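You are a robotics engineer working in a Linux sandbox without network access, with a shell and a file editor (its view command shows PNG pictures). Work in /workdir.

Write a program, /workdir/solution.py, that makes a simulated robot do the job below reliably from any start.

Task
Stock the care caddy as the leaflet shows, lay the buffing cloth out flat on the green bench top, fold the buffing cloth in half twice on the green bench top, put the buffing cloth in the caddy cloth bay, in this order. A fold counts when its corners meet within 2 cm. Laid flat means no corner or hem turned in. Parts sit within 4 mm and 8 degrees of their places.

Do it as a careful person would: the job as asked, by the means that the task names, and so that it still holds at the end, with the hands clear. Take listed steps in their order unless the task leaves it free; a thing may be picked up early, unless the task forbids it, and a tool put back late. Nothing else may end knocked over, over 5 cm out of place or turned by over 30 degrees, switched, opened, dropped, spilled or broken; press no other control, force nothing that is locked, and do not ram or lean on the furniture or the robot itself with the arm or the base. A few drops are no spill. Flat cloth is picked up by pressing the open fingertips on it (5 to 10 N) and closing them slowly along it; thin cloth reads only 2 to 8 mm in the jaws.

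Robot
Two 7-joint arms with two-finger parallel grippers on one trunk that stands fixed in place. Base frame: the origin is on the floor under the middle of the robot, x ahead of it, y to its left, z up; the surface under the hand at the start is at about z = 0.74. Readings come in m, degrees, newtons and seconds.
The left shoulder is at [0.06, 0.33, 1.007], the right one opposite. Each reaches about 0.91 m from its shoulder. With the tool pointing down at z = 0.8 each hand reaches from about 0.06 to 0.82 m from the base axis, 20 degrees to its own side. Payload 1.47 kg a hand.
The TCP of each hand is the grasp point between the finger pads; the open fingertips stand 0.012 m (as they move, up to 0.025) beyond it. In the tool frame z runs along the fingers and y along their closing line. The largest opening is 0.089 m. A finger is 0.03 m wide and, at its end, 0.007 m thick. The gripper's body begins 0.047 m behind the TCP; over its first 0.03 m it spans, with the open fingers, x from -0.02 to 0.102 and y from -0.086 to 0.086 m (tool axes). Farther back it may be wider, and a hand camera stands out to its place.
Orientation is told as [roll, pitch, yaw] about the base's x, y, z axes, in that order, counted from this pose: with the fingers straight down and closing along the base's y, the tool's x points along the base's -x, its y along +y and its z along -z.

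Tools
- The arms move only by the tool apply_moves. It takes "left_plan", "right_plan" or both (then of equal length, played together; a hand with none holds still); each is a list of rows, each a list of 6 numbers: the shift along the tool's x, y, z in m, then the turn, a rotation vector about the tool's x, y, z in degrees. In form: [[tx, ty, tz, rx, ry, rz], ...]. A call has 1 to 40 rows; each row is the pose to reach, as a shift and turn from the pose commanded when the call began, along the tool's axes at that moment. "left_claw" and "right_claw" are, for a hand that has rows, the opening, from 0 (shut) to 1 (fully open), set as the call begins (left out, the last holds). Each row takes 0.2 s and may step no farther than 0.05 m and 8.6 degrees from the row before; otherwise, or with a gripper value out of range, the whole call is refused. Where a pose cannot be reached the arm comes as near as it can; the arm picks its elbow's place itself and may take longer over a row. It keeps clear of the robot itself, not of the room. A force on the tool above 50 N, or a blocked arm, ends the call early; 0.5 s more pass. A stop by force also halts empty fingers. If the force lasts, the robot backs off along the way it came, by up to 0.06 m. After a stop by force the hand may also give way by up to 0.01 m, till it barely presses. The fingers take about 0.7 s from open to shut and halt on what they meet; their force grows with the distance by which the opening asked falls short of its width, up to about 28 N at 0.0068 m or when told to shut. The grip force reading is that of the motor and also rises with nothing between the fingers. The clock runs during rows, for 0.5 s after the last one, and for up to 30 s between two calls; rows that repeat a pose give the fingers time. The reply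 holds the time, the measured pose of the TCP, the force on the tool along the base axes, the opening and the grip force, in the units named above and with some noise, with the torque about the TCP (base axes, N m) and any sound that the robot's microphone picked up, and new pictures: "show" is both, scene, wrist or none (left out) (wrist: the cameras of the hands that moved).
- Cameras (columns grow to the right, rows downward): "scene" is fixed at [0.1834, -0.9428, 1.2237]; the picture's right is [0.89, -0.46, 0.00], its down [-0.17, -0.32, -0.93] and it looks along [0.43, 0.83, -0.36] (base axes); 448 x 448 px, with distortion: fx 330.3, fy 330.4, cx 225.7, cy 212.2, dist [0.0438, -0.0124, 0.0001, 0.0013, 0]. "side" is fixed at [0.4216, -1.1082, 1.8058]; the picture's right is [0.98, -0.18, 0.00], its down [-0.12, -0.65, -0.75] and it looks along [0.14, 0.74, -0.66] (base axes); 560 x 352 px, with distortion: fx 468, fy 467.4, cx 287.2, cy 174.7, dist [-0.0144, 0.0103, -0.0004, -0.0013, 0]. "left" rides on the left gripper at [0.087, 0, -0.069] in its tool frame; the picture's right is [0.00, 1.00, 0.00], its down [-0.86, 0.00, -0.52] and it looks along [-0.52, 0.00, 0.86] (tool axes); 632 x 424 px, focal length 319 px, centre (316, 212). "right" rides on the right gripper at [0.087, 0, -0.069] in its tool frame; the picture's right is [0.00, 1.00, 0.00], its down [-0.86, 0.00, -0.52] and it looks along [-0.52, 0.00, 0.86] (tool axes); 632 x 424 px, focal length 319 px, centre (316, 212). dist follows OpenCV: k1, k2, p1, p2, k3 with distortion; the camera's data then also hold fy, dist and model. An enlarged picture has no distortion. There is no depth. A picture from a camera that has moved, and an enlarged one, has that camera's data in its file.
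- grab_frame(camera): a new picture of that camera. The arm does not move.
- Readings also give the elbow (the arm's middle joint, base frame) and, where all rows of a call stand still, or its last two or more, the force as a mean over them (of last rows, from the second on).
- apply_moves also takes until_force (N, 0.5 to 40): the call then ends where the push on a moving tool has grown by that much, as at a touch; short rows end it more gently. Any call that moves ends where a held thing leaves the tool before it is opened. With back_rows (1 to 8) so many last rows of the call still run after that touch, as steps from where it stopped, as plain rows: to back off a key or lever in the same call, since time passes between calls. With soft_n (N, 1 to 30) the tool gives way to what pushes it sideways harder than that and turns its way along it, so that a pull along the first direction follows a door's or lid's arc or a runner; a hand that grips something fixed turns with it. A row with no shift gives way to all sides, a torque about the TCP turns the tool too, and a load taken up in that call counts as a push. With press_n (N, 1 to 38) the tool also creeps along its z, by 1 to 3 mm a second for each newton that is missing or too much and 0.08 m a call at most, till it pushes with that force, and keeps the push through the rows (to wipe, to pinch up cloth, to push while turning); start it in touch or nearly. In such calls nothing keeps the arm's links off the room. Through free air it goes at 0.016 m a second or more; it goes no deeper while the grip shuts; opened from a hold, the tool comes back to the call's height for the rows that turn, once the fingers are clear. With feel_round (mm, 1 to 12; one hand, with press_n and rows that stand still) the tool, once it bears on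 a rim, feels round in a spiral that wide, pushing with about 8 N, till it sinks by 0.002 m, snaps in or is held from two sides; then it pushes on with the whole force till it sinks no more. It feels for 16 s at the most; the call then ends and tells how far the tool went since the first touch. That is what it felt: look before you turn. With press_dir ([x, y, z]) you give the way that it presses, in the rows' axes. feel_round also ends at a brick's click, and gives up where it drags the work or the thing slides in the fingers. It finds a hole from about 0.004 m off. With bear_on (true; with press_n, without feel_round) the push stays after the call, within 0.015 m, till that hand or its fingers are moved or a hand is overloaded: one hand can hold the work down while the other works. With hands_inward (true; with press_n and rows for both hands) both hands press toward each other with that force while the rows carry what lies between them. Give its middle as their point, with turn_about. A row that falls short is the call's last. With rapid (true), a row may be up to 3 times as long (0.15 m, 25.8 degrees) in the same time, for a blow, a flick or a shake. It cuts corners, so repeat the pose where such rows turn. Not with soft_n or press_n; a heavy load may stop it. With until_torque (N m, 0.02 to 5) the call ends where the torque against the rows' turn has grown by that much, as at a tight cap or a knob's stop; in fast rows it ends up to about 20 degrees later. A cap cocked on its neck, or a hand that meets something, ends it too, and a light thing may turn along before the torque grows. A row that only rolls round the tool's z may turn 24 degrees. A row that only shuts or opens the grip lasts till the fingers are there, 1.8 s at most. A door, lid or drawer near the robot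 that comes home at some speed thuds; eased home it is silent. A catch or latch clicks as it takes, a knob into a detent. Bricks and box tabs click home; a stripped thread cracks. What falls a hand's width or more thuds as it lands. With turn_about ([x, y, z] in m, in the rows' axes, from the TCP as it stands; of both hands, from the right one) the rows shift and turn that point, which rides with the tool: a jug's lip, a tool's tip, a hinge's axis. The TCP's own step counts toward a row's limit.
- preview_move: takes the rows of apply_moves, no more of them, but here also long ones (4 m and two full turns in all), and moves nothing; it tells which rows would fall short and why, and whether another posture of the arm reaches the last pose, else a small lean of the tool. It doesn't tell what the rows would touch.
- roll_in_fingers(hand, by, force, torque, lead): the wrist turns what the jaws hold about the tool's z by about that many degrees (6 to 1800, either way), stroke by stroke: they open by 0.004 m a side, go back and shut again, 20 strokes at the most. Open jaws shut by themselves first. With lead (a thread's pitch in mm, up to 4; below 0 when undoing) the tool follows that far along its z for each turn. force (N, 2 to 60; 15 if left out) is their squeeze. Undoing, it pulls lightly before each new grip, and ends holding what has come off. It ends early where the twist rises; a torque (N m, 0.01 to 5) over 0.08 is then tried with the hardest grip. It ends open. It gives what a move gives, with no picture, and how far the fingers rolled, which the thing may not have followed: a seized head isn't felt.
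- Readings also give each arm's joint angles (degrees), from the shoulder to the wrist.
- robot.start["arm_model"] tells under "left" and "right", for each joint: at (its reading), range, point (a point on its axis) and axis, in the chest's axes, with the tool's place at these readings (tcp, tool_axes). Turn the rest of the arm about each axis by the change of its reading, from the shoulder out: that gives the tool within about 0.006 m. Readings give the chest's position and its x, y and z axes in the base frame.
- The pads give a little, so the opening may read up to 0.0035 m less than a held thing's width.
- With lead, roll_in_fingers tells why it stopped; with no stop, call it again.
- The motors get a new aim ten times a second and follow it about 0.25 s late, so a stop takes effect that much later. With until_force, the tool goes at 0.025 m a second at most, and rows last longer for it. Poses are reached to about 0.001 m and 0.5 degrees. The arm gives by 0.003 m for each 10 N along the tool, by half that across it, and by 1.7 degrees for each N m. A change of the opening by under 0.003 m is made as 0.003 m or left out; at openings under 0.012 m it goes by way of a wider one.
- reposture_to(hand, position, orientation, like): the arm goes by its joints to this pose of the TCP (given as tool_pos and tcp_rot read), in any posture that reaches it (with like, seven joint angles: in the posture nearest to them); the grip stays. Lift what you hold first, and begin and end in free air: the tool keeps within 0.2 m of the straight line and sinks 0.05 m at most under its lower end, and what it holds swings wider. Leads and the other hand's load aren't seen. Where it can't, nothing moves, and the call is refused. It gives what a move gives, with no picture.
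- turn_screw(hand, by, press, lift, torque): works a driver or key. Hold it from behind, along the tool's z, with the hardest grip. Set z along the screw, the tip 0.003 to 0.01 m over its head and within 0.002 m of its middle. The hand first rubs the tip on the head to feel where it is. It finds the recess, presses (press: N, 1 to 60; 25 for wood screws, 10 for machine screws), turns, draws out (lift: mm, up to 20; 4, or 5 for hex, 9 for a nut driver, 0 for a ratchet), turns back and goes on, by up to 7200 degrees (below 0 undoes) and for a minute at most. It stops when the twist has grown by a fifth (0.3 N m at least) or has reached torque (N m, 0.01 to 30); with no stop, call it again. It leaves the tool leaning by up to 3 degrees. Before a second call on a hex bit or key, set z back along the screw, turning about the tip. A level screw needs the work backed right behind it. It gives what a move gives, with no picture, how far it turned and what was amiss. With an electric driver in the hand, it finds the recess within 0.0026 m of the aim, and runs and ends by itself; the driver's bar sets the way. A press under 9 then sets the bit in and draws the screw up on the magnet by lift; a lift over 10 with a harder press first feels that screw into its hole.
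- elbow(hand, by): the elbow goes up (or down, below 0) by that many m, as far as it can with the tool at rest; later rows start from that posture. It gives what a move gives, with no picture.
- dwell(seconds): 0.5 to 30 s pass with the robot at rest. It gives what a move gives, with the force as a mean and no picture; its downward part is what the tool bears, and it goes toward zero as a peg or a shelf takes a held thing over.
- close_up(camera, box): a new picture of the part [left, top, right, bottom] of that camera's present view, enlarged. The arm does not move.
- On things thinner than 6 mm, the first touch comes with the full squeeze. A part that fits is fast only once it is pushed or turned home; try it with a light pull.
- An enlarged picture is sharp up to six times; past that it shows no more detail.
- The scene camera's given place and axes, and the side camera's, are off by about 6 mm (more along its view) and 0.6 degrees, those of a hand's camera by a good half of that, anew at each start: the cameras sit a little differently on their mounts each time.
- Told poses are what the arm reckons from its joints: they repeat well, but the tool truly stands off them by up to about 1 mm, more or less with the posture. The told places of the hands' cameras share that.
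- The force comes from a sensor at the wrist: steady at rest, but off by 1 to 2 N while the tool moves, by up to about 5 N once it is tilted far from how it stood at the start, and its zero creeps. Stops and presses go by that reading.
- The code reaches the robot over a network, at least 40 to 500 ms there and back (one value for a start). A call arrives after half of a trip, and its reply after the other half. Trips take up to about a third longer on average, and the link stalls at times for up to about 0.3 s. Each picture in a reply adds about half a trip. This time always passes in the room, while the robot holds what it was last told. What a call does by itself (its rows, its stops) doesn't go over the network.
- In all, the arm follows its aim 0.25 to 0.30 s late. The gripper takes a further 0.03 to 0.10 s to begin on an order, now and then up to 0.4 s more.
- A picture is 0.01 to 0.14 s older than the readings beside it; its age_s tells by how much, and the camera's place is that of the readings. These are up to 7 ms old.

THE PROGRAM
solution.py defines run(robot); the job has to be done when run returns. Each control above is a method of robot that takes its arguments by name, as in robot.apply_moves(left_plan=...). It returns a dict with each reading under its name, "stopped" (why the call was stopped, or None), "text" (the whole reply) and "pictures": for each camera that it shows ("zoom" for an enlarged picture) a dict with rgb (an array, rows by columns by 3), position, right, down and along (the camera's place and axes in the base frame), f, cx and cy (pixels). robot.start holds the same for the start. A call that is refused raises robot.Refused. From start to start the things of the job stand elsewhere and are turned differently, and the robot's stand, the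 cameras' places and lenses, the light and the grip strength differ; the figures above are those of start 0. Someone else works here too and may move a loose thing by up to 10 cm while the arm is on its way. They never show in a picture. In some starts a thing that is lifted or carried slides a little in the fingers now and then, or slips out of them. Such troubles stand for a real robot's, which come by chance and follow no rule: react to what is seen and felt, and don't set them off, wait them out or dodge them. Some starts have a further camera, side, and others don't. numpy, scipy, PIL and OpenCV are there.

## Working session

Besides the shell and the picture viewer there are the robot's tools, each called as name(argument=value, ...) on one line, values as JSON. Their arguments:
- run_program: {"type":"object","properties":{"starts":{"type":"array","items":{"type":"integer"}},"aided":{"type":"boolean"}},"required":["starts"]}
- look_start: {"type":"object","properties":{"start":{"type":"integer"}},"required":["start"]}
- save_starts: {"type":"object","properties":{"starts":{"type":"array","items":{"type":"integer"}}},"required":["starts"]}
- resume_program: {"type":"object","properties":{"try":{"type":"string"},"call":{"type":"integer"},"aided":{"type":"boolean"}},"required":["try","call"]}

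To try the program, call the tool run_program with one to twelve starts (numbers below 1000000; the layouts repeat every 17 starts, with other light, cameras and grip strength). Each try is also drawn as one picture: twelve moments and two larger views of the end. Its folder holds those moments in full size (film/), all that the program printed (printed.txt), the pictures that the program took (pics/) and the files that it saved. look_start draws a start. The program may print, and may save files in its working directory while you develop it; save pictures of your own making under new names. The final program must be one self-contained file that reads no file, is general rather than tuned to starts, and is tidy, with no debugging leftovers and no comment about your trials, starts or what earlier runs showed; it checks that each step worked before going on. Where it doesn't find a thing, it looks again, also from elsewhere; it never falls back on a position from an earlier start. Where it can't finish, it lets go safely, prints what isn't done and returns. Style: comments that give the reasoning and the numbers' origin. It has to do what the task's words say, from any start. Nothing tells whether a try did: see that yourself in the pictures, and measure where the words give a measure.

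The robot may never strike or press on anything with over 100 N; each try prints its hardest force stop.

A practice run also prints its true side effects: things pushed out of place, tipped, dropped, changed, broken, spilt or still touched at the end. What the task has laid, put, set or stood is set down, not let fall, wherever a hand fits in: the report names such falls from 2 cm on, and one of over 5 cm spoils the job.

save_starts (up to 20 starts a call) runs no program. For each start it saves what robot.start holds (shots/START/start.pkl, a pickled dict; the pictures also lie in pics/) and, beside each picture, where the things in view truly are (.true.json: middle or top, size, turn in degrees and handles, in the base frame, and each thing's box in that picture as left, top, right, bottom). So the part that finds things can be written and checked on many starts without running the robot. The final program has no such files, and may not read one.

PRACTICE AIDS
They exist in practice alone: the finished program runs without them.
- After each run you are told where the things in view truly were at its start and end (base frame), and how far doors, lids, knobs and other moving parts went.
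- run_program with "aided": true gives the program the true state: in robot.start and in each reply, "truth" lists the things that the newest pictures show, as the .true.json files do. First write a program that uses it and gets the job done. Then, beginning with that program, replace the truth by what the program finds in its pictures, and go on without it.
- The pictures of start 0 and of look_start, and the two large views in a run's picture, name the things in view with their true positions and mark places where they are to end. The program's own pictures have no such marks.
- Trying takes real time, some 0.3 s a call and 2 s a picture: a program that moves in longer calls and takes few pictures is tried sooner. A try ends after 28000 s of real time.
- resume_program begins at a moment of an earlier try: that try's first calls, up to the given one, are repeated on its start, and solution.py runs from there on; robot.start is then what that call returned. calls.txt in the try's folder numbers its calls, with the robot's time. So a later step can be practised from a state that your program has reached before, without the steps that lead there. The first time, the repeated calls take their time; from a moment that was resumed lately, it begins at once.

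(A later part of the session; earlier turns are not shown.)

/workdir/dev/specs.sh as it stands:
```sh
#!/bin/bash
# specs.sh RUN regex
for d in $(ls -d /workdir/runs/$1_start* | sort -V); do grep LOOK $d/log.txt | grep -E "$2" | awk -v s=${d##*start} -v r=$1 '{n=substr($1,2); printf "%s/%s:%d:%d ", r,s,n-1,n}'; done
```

View /workdir/v/a.png

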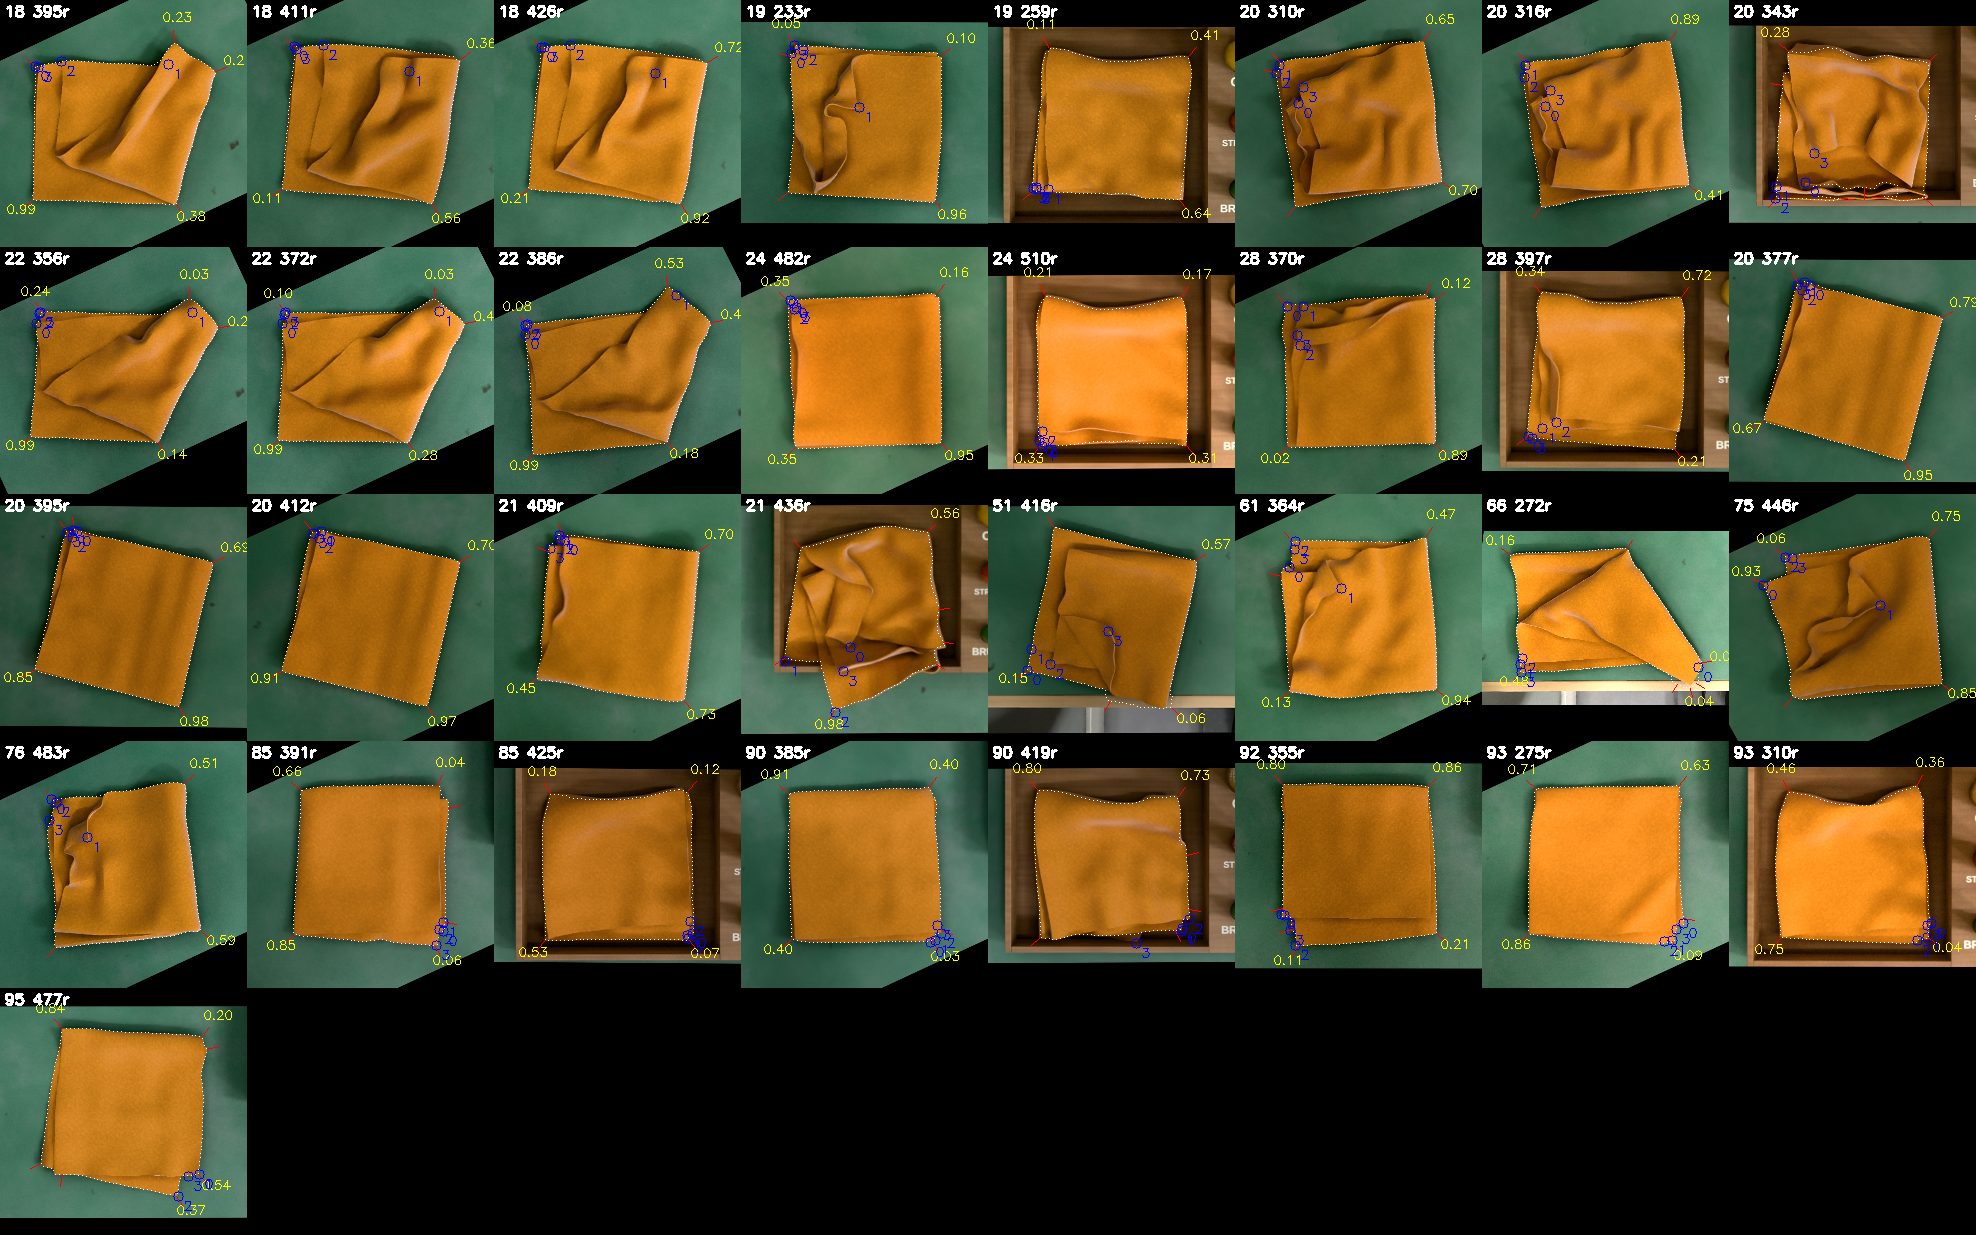

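```bash
cd /workdir && for d in runs/10[2-9]_* runs/11[0-4]_*; do grep -q ' again ' $d/log.txt && { echo == $d; grep -A9 -B1 ' again ' $d/log.txt | awk '/LOOK/{sub(/whole=True bay=0 /,""); sub(/mid \[[0-9, ]*\]/,""); print; if(++k%2==0) exit; next} /again|ridge|shut|laid|var/{print}' ; } ; done | sed 's/F\[[^]]*\]//g; s/sw-*[0-9]* //g' | cut -c1-200
```

```text
== runs/102_start75
#32 t=433 LOOK folds=1 open=0.51 neat=1 sides [149, 297, 147, 297] stray 5  truth [[331, 115, 746], [334, 111, 741], [333, 404, 741], [333, 408, 749]] 0.5 0.753 apart 9
#35 t=441 again [404, 259, 740] [8, 1]
#46 t=458 shut l[406, 260, 743] yaw181 ln1  w3.4
#54 t=471 LOOK folds=1 open=0.47 neat=0 sides [151, 291, 147, 265] stray 13  truth [[350, 112, 746], [352, 109, 741], [335, 392, 741], [334, 395, 749]] 0.47 0.76 apart 9
== runs/103_start75
#25 t=430 LOOK folds=1 open=0.51 neat=1 sides [148, 299, 147, 295] stray 6  truth [[329, 113, 746], [332, 108, 741], [329, 403, 741], [329, 406, 749]] 0.5 0.755 apart 9
#28 t=437 again [400, 257, 740] [8, 1]
#39 t=454 shut l[401, 257, 743] yaw181 ln0  w10.3
#51 t=465 laid l[441, 260, 766] yaw90 ln0  w2.7
#62 t=482 LOOK folds=2 open=0.31 neat=0 sides [243, 214, 129, 157] stray 29  truth [[383, 359, 745], [282, 182, 760], [324, 311, 741], [367, 341, 741]] 0.32 0.776 apart 204
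== runs/104_start75
#4 t=433 LOOK folds=1 open=0.51 neat=1 sides [148, 299, 147, 295] stray 6  truth [[329, 113, 746], [332, 108, 741], [329, 403, 741], [329, 406, 749]] 0.5 0.755 apart 9
#7 t=440 again [400, 260, 740] [8, 1]
#18 t=471 shut l[403, 260, 729] yaw181 ln0  w51.3
#31 t=482 laid l[438, 260, 766] yaw90 ln0  w0.0
== runs/105_start75
#4 t=432 LOOK folds=1 open=0.51 neat=1 sides [148, 299, 148, 295] stray 6  truth [[329, 113, 746], [332, 108, 741], [329, 403, 741], [329, 406, 749]] 0.5 0.755 apart 9
#7 t=440 again [400, 260, 740] [8, 1]
#16 t=455 ridge l[402, 259, 742] yaw181 ln0  w34.6
#20 t=464 shut l[400, 260, 743] yaw181 ln0  w4.6
== runs/106_start75
#4 t=433 LOOK folds=1 open=0.51 neat=1 sides [148, 299, 148, 295] stray 6  truth [[329, 113, 746], [332, 108, 741], [329, 403, 741], [329, 406, 749]] 0.5 0.755 apart 9
#7 t=440 again [360, 257, 740] [8, 1]
#16 t=453 ridge l[363, 255, 742] yaw181 ln1  w34.6
#20 t=458 shut l[360, 257, 744] yaw181 ln0  w3.4
== runs/107_start75
#14 t=453 LOOK folds=1 open=0.51 neat=1 sides [150, 298, 148, 296] stray 6  truth [[603, 185, 746], [607, 187, 741], [313, 196, 741], [310, 195, 749]] 0.49 0.752 apart 9
#14 t=453 again [1, 1, 16]
#23 t=470 ridge l[460, 316, 745] yaw269 ln16  w35.0 r[459, 213, 745] yaw89 ln16  w35.7
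#28 t=480 shut l[459, 315, 746] yaw269 ln16  w4.6 r[456, 210, 746] yaw88 ln16  w4.2
== runs/108_start75
#4 t=456 LOOK folds=1 open=0.51 neat=1 sides [149, 298, 148, 296] stray 6  truth [[603, 185, 746], [607, 187, 741], [313, 196, 741], [310, 195, 749]] 0.49 0.752 apart 9
#4 t=456 again [1, 1, 18]
#13 t=473 ridge l[460, 308, 745] yaw269 ln18  w35.0 r[457, 220, 746] yaw89 ln18  w35.3
#18 t=483 shut l[459, 308, 747] yaw269 ln18  w3.4 r[456, 216, 747] yaw89 ln18  w4.6
== runs/109_start75
#4 t=456 LOOK folds=1 open=0.51 neat=1 sides [149, 298, 149, 295] stray 6  truth [[603, 185, 746], [607, 187, 741], [313, 196, 741], [310, 195, 749]] 0.49 0.752 apart 9
#4 t=456 again [1, 1, 13]
#13 t=473 ridge l[459, 318, 744] yaw269 ln13  w35.3 r[459, 209, 744] yaw89 ln13  w35.3
#18 t=479 shut l[458, 318, 745] yaw269 ln13  w3.4 r[456, 206, 745] yaw89 ln13  w4.2
#22 t=486 laid l[440, 259, 771] yaw270 ln13  w3.4 r[442, 144, 769] yaw90 ln13  w3.4
== runs/110_start75
#4 t=456 LOOK folds=1 open=0.51 neat=1 sides [149, 298, 149, 295] stray 6  truth [[603, 185, 746], [607, 187, 741], [313, 196, 741], [310, 195, 749]] 0.49 0.752 apart 9
#4 t=456 again [1, 1, 13]
#14 t=474 ridge l[460, 318, 744] yaw269 ln13  w36.1 r[457, 209, 739] yaw89 ln13  w66.5
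#20 t=481 ridge l[459, 318, 744] yaw269 ln13  w35.7 r[459, 210, 743] yaw89 ln13  w35.7
#25 t=500 shut l[458, 318, 744] yaw269 ln13  w4.2 r[456, 206, 745] yaw89 ln13  w4.9
== runs/111_start75
#4 t=456 LOOK folds=1 open=0.51 neat=1 sides [149, 298, 149, 295] stray 6  truth [[603, 185, 746], [607, 187, 741], [313, 196, 741], [310, 195, 749]] 0.49 0.752 apart 9
#4 t=456 again [1, 1, 13]
#13 t=473 ridge l[455, 318, 744] yaw269 ln13  w33.4 r[454, 211, 745] yaw89 ln13  w35.0
#18 t=480 shut l[453, 317, 744] yaw269 ln13  w3.4 r[452, 208, 746] yaw89 ln13  w10.3
#22 t=487 laid l[445, 258, 770] yaw270 ln13  w3.0 r[446, 144, 771] yaw90 ln13  w9.9
== runs/112_start75
#4 t=456 LOOK folds=1 open=0.51 neat=1 sides [149, 298, 149, 295] stray 6  truth [[603, 185, 746], [607, 187, 741], [313, 196, 741], [310, 195, 749]] 0.49 0.752 apart 9
#4 t=456 again [1, 1, 13]
#13 t=474 ridge l[460, 317, 745] yaw269 ln13  w26.2 r[458, 211, 745] yaw89 ln14  w25.1
#18 t=483 shut l[458, 317, 745] yaw269 ln13  w4.6 r[455, 209, 748] yaw89 ln14  w3.4
#22 t=491 laid l[449, 258, 770] yaw270 ln13  w4.2 r[449, 144, 769] yaw90 ln13  w3.0
== runs/113_start75
#4 t=456 LOOK folds=1 open=0.51 neat=1 sides [149, 298, 148, 295] stray 6  truth [[603, 185, 746], [607, 187, 741], [313, 196, 741], [310, 195, 749]] 0.49 0.752 apart 9
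#4 t=456 again [1, 1, 16]
#15 t=477 ridge l[462, 318, 744] yaw268 ln16  w35.0
#19 t=487 shut l[460, 318, 745] yaw269 ln16  w4.2
#21 t=488 ridge r[456, 206, 770] yaw89 ln16  w59.7
#25 t=493 ridge r[458, 211, 740] yaw89 ln17  w62.7
#29 t=498 ridge r[460, 212, 743] yaw89 ln17  w38.0
== runs/114_start85
#314 t=674 LOOK folds=1 open=0.51 neat=1 sides [148, 298, 147, 296] stray 6  truth [[613, 92, 741], [615, 92, 749], [325, 95, 746], [318, 95, 741]] 0.51 0.751 apart 9
#314 t=674 again [1, 16]
#324 t=694 ridge l[470, 218, 745] yaw269 ln16  w36.0
#327 t=700 shut l[469, 220, 746] yaw269 ln16  w9.6
#337 t=716 LOOK folds=1 open=0.50 neat=1 sides [147, 300, 147, 293] stray 7  truth [[614, 96, 741], [615, 97, 750], [325, 97, 746], [318, 98, 741]] 0.5 0.751 apart 9
== runs/114_start86
#362 t=648 LOOK folds=1 open=0.50 neat=1 sides [146, 298, 146, 295] stray 5  truth [[712, 89, 741], [420, 96, 741], [413, 99, 752], [704, 83, 747]] 0.5 0.754 apart 13
#362 t=648 again [2, 16]
#370 t=664 ridge l[566, 219, 745] yaw268 ln16  w35.6
#373 t=669 shut l[563, 219, 746] yaw268 ln16  w10.8
#384 t=684 LOOK folds=1 open=0.49 neat=1 sides [147, 301, 145, 288] stray 7  truth [[716, 100, 741], [422, 98, 741], [416, 101, 752], [709, 94, 746]] 0.49 0.755 apart 13
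== runs/114_start87
#411 t=725 LOOK folds=1 open=0.51 neat=1 sides [301, 144, 296, 153] stray 10  truth [[655, 250, 747], [663, 225, 745], [377, 226, 743], [363, 224, 741]] 0.52 0.757 apart 26
#411 t=725 again [-4, 16]
#420 t=742 ridge r[520, 114, 745] yaw95 ln17  w35.3
#423 t=747 shut r[520, 111, 746] yaw94 ln16  w12.0
#433 t=761 LOOK folds=1 open=0.51 neat=0 sides [308, 145, 279, 157] stray 12  truth [[658, 243, 746], [666, 215, 745], [379, 222, 743], [363, 220, 741]] 0.5 0.757 apart 29
== runs/114_start90
#352 t=664 LOOK folds=1 open=0.50 neat=1 sides [147, 297, 147, 296] stray 4  truth [[613, 135, 741], [322, 145, 741], [318, 146, 743], [610, 132, 742]] 0.5 0.749 apart 5
#352 t=664 again [3, 16]
#361 t=681 ridge l[474, 265, 744] yaw266 ln16  w37.6
#364 t=692 shut l[472, 267, 746] yaw266 ln16  w4.0
#370 t=700 ridge r[468, 165, 746] yaw86 ln17  w36.0
#373 t=706 shut r[466, 162, 746] yaw86 ln16  w4.4
#375 t=713 laid l[454, 201, 771] yaw270 ln16  w4.0 r[454, 94, 771] yaw90 ln16  w4.4
#385 t=729 LOOK folds=2 open=0.26 neat=1 sides [151, 151, 154, 146] stray 8  truth [[345, 77, 741], [347, 72, 742], [354, 66, 746], [362, 69, 741]] 0.27 0.763 apart 19
== runs/114_start92
#247 t=504 LOOK folds=1 open=0.50 neat=1 sides [296, 147, 296, 149] stray 5  truth [[314, 325, 747], [317, 322, 741], [609, 335, 741], [605, 335, 749]] 0.52 0.751 apart 9
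#247 t=504 again [-3, 16]
#257 t=525 ridge r[466, 209, 745] yaw93 ln17  w36.0
#260 t=530 shut r[465, 206, 746] yaw93 ln16  w9.2
#270 t=546 LOOK folds=1 open=0.50 neat=1 sides [147, 286, 148, 300] stray 7  truth [[319, 327, 747], [322, 325, 741], [617, 320, 741], [612, 320, 749]] 0.5 0.751 apart 9
== runs/114_start93
#243 t=490 LOOK folds=1 open=0.52 neat=1 sides [151, 298, 150, 298] stray 4  truth [[664, 137, 744], [668, 144, 741], [375, 145, 741], [372, 143, 745]] 0.52 0.752 apart 9
#243 t=490 again [1, 16]
#251 t=508 ridge l[519, 269, 745] yaw270 ln16  w37.2
#254 t=518 shut l[517, 269, 746] yaw269 ln16  w6.0
#260 t=528 ridge r[518, 167, 746] yaw89 ln17  w36.4
#263 t=534 shut r[516, 163, 746] yaw89 ln16  w4.0
#265 t=542 laid l[504, 205, 771] yaw270 ln16  w4.0 r[503, 94, 771] yaw90 ln16  w4.0
#275 t=560 LOOK folds=2 open=0.27 neat=1 sides [148, 154, 161, 147] stray 8  truth [[402, 67, 741], [385, 78, 742], [384, 86, 743], [397, 75, 748]] 0.27 0.763 apart 26
== runs/114_start95
#392 t=719 LOOK folds=1 open=0.51 neat=1 sides [149, 298, 146, 297] stray 6  truth [[473, 95, 748], [474, 94, 741], [770, 87, 741], [761, 81, 742]] 0.51 0.753 apart 11
#392 t=719 again [2, 16]
#402 t=739 ridge l[624, 215, 743] yaw268 ln16  w34.4
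#405 t=748 shut l[623, 217, 746] yaw267 ln16  w10.8
#415 t=763 LOOK folds=1 open=0.50 neat=1 sides [150, 300, 144, 293] stray 7  truth [[474, 98, 748], [474, 96, 741], [773, 92, 741], [764, 89, 743]] 0.51 0.753 apart 10
```

```bash
cd /workdir && grep -n "def pinch_double" -A28 dev_bak16/g_cloth.py; ls runs/113_start75 runs/109_start75 | head -60 | tr '\n' ' '
```

```text
171:    def pinch_double(self, paths, joints, spine):
172-        """Pinch up both layers of the strip, whose fold faces that way. Left to itself, the lower layer buckles wherever it has a crease.
173-        So the hand at the fold, which ties the two, goes first: its ridge runs across the strip, and the other hand closes on that."""
174-        rig = self.rig
175-        self.bring(paths, joints, self.WIDE)
176-        for hand in sorted(paths, key=lambda hand: -paths[hand][1][0] @ spine):
177-            self.touch({hand: paths[hand]}, self.WIDE, self.FIRM)
178-            self.slide({hand: np.zeros(3)}, self.WIDE - np.array([0, 0.005, 0.013, 0.025]), self.FIRM)
179-            self.debug("ridge", [hand])
180-            self.slide({hand: np.zeros(3)}, np.linspace(self.WIDE - 0.025, 0.013, 3), 6)
181-            rig.grip(hand, 0.0, rows=5, press_n=6)
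182-            self.debug("shut", [hand])
183-            if not self.DOUBLE[0] < rig.opening(hand) < self.DOUBLE[1]:
184-                self.slide(dict.fromkeys(self.holding, np.zeros(3)), np.linspace(0.012, self.WIDE + 0.01, 4), 5)
185-                self.lift_off()
186-                return False
187-            if len(self.holding) == 1:
188-                rig.go(hand, rig.pose(hand)[0] + 0.01 * UP, anyway=True)
189-        return True
190-
191-    def slide(self, stays, openings, press, rotation=None):
192-        """Go from the first of these openings through the others, pressing on the cloth. Of each hand, the
193-        finger on the side `stays` remains where it is. `rotation` gives the hand's axes at each opening."""
194-        rig = self.rig
195-        for before, opening in zip(openings, openings[1:]):
196-            paths = {}
197-            for hand, stay in stays.items():
198-                pos, rot = rig.pose(hand)
199-                side, after = np.sign(rot[:, 1] @ stay) / 2, rot if rotation is None else rotation(hand, opening)
runs/109_start75: calls.txt film film.png log.txt p003r.pkl p004r.pkl p033r.pkl p034r.pkl pics printed.txt solution.py w014_ridge_l.pkl w015_ridge_r.pkl w019_shut_l.pkl w020_shut_r.pkl w023_laid_l.pkl w024_laid_r.pkl  runs/113_start75: calls.txt film film.png log.txt p003r.pkl p004r.pkl p047r.pkl p048r.pkl pics printed.txt solution.py w016_ridge_l.pkl w020_shut_l.pkl w022_ridge_r.pkl w026_ridge_r.pkl w030_ridge_r.pkl w034_shut_r.pkl w037_laid_l.pkl w038_laid_r.pkl 
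```

```bash
cd /workdir && for d in runs/10[5-9]_* runs/11[0-6]_*; do awk -v d=${d##*/} '/LOOK folds=1/{p=$0} /shut/{s=s" "$4 $NF} / again /{s=""} /LOOK folds=2/&&!/bay=1/{sub(/.*truth/,"",p); sub(/.*sides/,""); sub(/mid \[[0-9, ]*\]/,""); print d, s; print "   F1",p; print "   F2",$0}' $d/log.txt; done | sed 's/\[[0-9]*,w/:/g' | cut -c1-170; N=330 TOP=1 python3 dev/story.py $(for r in 105 106 107 108 109 110 111 112 113 115 116; do dev/specs.sh $r 'folds=2' ; done)
```

```text
105_start75  l:4.6
   F1  [[329, 113, 746], [332, 108, 741], [329, 403, 741], [329, 406, 749]] 0.5 0.755 apart 9
   F2  [177, 151, 135, 150] stray 25  truth [[325, 320, 748], [309, 284, 741], [342, 328, 748], [340, 330, 741]] 0.26 0.768 apart 55
106_start75  l:3.4
   F1  [[329, 113, 746], [332, 108, 741], [329, 403, 741], [329, 406, 749]] 0.5 0.755 apart 9
   F2  [185, 174, 150, 130] stray 40  truth [[376, 337, 742], [326, 285, 744], [349, 306, 746], [351, 309, 741]] 0.28 0.764 apart 72
107_start75  l:4.2
   F1  [[603, 185, 746], [607, 187, 741], [313, 196, 741], [310, 195, 749]] 0.49 0.752 apart 9
   F2  [144, 164, 158, 144] stray 21  truth [[372, 105, 741], [369, 107, 742], [344, 122, 741], [344, 121, 747]] 0.27 0.76 apart 33
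108_start75  l:4.6
   F1  [[603, 185, 746], [607, 187, 741], [313, 196, 741], [310, 195, 749]] 0.49 0.752 apart 9
   F2  [154, 175, 145, 146] stray 20  truth [[340, 119, 741], [319, 134, 741], [335, 134, 744], [358, 115, 747]] 0.28 0.764 apart 44
109_start75  l:4.2
   F1  [[603, 185, 746], [607, 187, 741], [313, 196, 741], [310, 195, 749]] 0.49 0.752 apart 9
   F2  [151, 160, 144, 146] stray 16  truth [[345, 126, 741], [320, 142, 742], [336, 128, 741], [336, 128, 749]] 0.26 0.767 apart 30
110_start75  l:4.9
   F1  [[603, 185, 746], [607, 187, 741], [313, 196, 741], [310, 195, 749]] 0.49 0.752 apart 9
   F2  [150, 162, 146, 146] stray 16  truth [[345, 125, 741], [320, 141, 741], [336, 127, 741], [335, 126, 748]] 0.27 0.758 apart 30
111_start75  l:10.3
   F1  [[603, 185, 746], [607, 187, 741], [313, 196, 741], [310, 195, 749]] 0.49 0.752 apart 9
   F2  [176, 212, 145, 146] stray 59  truth [[321, 134, 741], [284, 202, 741], [288, 197, 743], [339, 131, 743]] 0.3 0.77 apart 90
112_start75  l:3.4
   F1  [[603, 185, 746], [607, 187, 741], [313, 196, 741], [310, 195, 749]] 0.49 0.752 apart 9
   F2  [143, 165, 173, 144] stray 29  truth [[334, 128, 741], [310, 145, 741], [339, 117, 741], [338, 116, 748]] 0.28 0.755 apart 41
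113_start75  l:4.2 r:5.3
   F1  [[603, 185, 746], [607, 187, 741], [313, 196, 741], [310, 195, 749]] 0.49 0.752 apart 9
   F2  [150, 149, 146, 148] stray 5  truth [[345, 127, 741], [333, 136, 741], [335, 134, 743], [335, 132, 749]] 0.25 0.756 apart 15
114_start85  l:3.3 r:5.0
   F1  [[615, 103, 741], [615, 104, 750], [326, 94, 746], [318, 94, 741]] 0.5 0.751 apart 9
   F2  [152, 161, 145, 149] stray 7  truth [[345, 16, 741], [354, 16, 741], [348, 21, 750], [331, 23, 741]] 0.27 0.757 apart 24
114_start90  l:4.0 r:4.4
   F1  [[613, 135, 741], [322, 145, 741], [318, 146, 743], [610, 132, 742]] 0.5 0.749 apart 5
   F2  [151, 151, 154, 146] stray 8  truth [[345, 77, 741], [347, 72, 742], [354, 66, 746], [362, 69, 741]] 0.27 0.763 apart 19
114_start92  r:4.9 l:4.0
   F1  [[327, 324, 748], [329, 324, 741], [622, 306, 741], [614, 307, 750]] 0.49 0.759 apart 12
   F2  [164, 155, 151, 147] stray 12  truth [[356, 279, 752], [355, 278, 746], [326, 265, 753], [339, 274, 741]] 0.28 0.757 apart 33
114_start93  l:6.0 r:4.0
   F1  [[664, 137, 744], [668, 144, 741], [375, 145, 741], [372, 143, 745]] 0.52 0.752 apart 9
   F2  [148, 154, 161, 147] stray 8  truth [[402, 67, 741], [385, 78, 742], [384, 86, 743], [397, 75, 748]] 0.27 0.763 apart 26
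114_start95  l:3.2 r:4.0
   F1  [[478, 105, 749], [478, 102, 741], [773, 116, 741], [766, 113, 743]] 0.48 0.766 apart 9
   F2  [163, 165, 145, 142] stray 22  truth [[510, 23, 751], [509, 21, 741], [487, 43, 741], [507, 32, 741]] 0.27 0.759 apart 32
115_start75  l:4.6 r:29.6 r:14.8 r:7.2
   F1  [[603, 185, 746], [607, 187, 741], [313, 196, 741], [310, 195, 749]] 0.49 0.752 apart 9
   F2  [154, 154, 142, 145] stray 6  truth [[295, 172, 741], [291, 181, 741], [294, 184, 744], [298, 177, 749]] 0.26 0.755 apart 12
116_start75  l:4.2
   F1  [[329, 113, 746], [332, 108, 741], [329, 403, 741], [329, 406, 749]] 0.5 0.755 apart 9
   F2  [149, 158, 145, 144] stray 8  truth [[323, 183, 741], [315, 194, 741], [317, 193, 744], [322, 183, 747]] 0.26 0.755 apart 14
12
```

View /workdir/v/a.png

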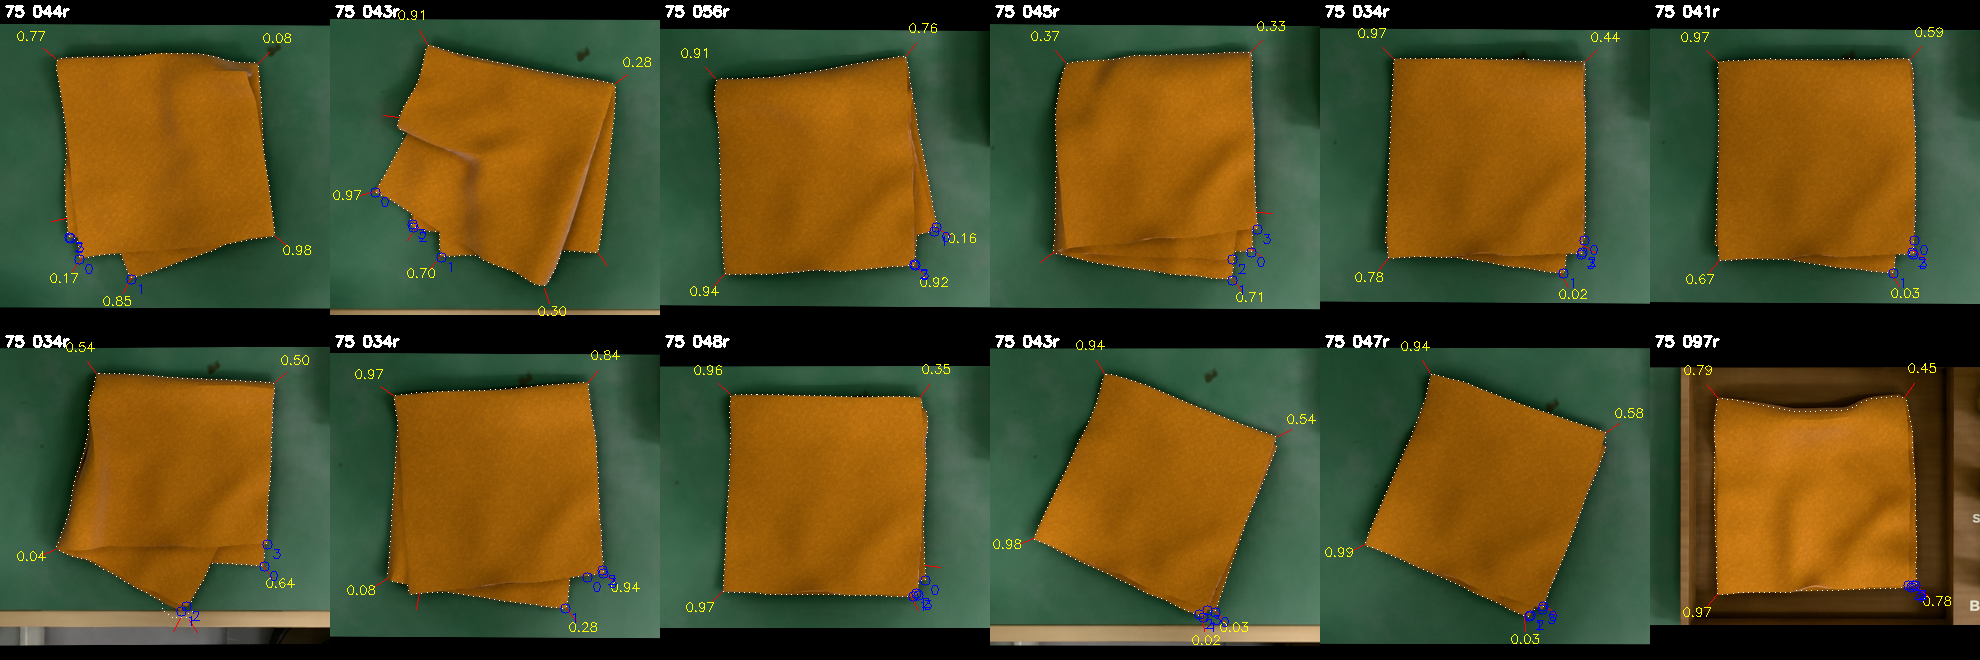

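```bash
cd /workdir; cat dev/res.py dev/x29.py dev/dbg.py; cat w.sh sh1.sh; python3 -c "import mujoco" 2>&1 | tail -1
```

```text
RES=[(430.2, 'go', [0.532, -0.102, 0.0], 0.278, 0.5650000000000001, [0.7450000000000003, -0.059999999999999616, -0.0075], [0.0011120515734027731, 0.0006910989664741953, -0.003981740923875266, -0.004520917277213641, -0.00011232357111068011, -0.00046518923622835775], True, [0.397, 0.26, 0.743]), (453.2, 'go', [0.532, -0.102, 0.0], 0.278, 0.5650000000000001, [0.7450000000000003, -0.059999999999999616, -0.0075], [0.0011120515734027731, 0.0006910989664741953, -0.003981740923875266, -0.004520917277213641, -0.00011232357111068011, -0.00046518923622835775], True, [0.458, 0.258, 0.743])]
def run(robot):
    b=Bench.__new__(Bench); g=b.rig=Rig(robot); b.steps=leaflet_steps(); b.parts=sum(b.steps,[])
    t=g.call('dwell',seconds=0.5)['clock']; _,fn,cad,b.front,g.wall_y,lf,mt,g.hasside,sp=min(RES,key=lambda r:abs(r[0]+1-t))
    b.caddy=Caddy(cad); b.leaflet=np.array(lf); g.obstacles=Leaflet.blocks(b.leaflet); g.mount['right']=np.array(mt)
    for p in b.parts: p.pose=p.seat(b.caddy); p.seated=True
    c=Cloth(b); c.spot=at(sp,BENCH); print(fn,time.strftime('%X'))
    try: globals()[fn](c,b,g)
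    except Exception: print(traceback.format_exc()[-900:])
    print('rt',round(time.time()-g.t0),g.now['clock']-t,time.strftime('%X'))
def show(c):
    o=c.look(); c.debug('sides',[],o); return o
SNAP=V.get('snap',()); WRIST=V.get('wrist',()); VAR.update(V)
def tc(c): return np.round(np.array(c.rig.truth['buffing cloth']['own_corners'])*1e3).astype(int).tolist()
_carry=Fingers.carry
def _stepc(c,P,step=0.02):
    if (c.folds or 0)<V.get('steps',9): return _carry(c,P,step)
    for i in range(len(next(iter(P.values())))):
        _carry(c,{h:[p[i]] for h,p in P.items()},step)
        _snap(c,f'c{i}'); print('  ',i,tc(c),[(np.round(c.fingertip(h)*1e3).tolist(),c.rig.opening(h)) for h in P])
Fingers.carry=_stepc
def go(c,b,g):
    print(V); c.folds=V.get('folds'); c.spines=[heading(V.get("spine",0))] if c.folds==1 else [heading(90),heading(0)]
    for i in range(V.get('n',3)):
        o=show(c)
        if c.advance(o): print('DONE'); return
    show(c)


# ======================= DEBUG =======================
import time,pickle,traceback
np.set_printoptions(precision=1,suppress=True,linewidth=170)
_Rig=Rig
class Rig(_Rig):
    def __init__(s,robot):
        super().__init__(robot); s.truth={}; s.t0=time.time(); s.n=0; s.note(robot.start); s.tag=''; s.log=[]
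    def note(s,r):
        for t in r.get('truth') or []: s.truth[t['name']]=t
    def call(s,name,**a):
        if name=='reposture_to' and np.abs(np.radians(a['like'])-s.joints()[a['hand']]).max()>1: print('   WIDE',s.n+1,a['hand'],np.degrees(s.joints()[a['hand']]).round(),np.round(a['like']),a['position'])
        try: r=super().call(name,**a)
        except s.robot.Refused as e: print('   REFUSED',name,e,a.get('hand'),a.get('like'),np.degrees(s.joints()[a.get('hand','left')])); raise
        s.note(r); s.n+=1
        if 'other arm' in r['text']: print('   ARMS',round(s.room(s.joints(),[]),3),[np.degrees(q).round().tolist() for q in s.joints().values()])
        for l in r['text'].split('\n'):
            if not l.startswith(('left_','right_','clock','chest','stops so far','taken','left joints allow','right joints allow')) and 'times; it has' not in l and 'as much as was asked' not in l and l.strip(): s.log.append(f'{s.n} {l}'); QUIET and any(q in l for q in QUIET) or print('   !',s.n,l[:160])
        return r
    def say(s,tag,h):
        r=s.now
        print(f"#{s.n} {tag} t={r['clock']} rt={time.time()-s.t0:.0f} {h[0]} p={r[h+'_tool_pos']} F={r[h+'_wrist_force']} w={r[h+'_gripper_width']} g={r[h+'_finger_force']} sw={np.degrees(Chain.swivel(s.chain[h].forward(s.joints()[h])[2])):.0f}",flush=True)
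    def cloth(s):
        t=s.truth['buffing cloth']; print('  cloth',t['own_corners'],t['lies_open'],t['top_z']); return np.array(t['own_corners'])
    def play(s,paths,**k):
        try: return super().play(paths,**k)
        except Failed:
            J=s.joints(); rows=s.rows({h:s.pose(h) for h in paths},paths,0.04,10.)
            for ps in zip(*rows.values()):
                J2=dict(J,**{h:s.chain[h].solve(J[h],*p) for h,p in zip(rows,ps)}); bad=any(q is None for q in J2.values())
                if bad or s.slack(J2,rows)<0 or s.room(J2,rows)<0.008:
                    print('   WHY',list(rows),[(p[0]*1000).round() for p in ps],[np.degrees(q).round() for q in J.values()],None if bad else (round(s.slack(J2,rows),2),round(s.room(J2,rows),3))); break
                J=J2
            raise
QUIET=['head pan','hardest press']
_hand_view=hand_view
def hand_view(rig,hand,reply=None):
    reply=reply or rig.call('grab_frame',camera=hand)
    v=_hand_view(rig,hand,reply); v.n=rig.n
    import sys
    pickle.dump(dict(pic=reply['pictures'].get('zoom') or reply['pictures'][hand],hand=hand,mount=rig.mount[hand],light=v.light,read={k:x for k,x in rig.now.items() if k not in('pictures','text')},truth=dict(rig.truth),who=sys._getframe(1).f_code.co_name),open(f'p{rig.n:03d}{hand[0]}.pkl','wb'))
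    return v
#!/bin/sh
cd /workdir; cut -c1-230 runs/$(echo $1 | sed 's,/,_start,')/log.txt | grep -v "^go\|^{"; O=v/a.png python3 dev/xs.py 4 420x280 $1:w
#!/bin/sh
# sh1.sh RUN/S : log and one picture with side, top and wrist views
cd /workdir; cut -c1-250 runs/$(echo $1 | sed 's,/,_start,')/log.txt | grep -v "^go\|^rt"; N=280 python3 dev/story.py $1 >/dev/null; O=v/b.png python3 dev/xs.py 4 420x280 $1:w 2>/dev/null
python3 -c "
import cv2,numpy as np
a,b=cv2.imread('v/a.png'),cv2.imread('v/b.png'); W=max(a.shape[1],b.shape[1])
cv2.imwrite('v/a.png',np.vstack([np.pad(x,((0,0),(0,W-x.shape[1]),(0,0))) for x in (a,b)]))"
```

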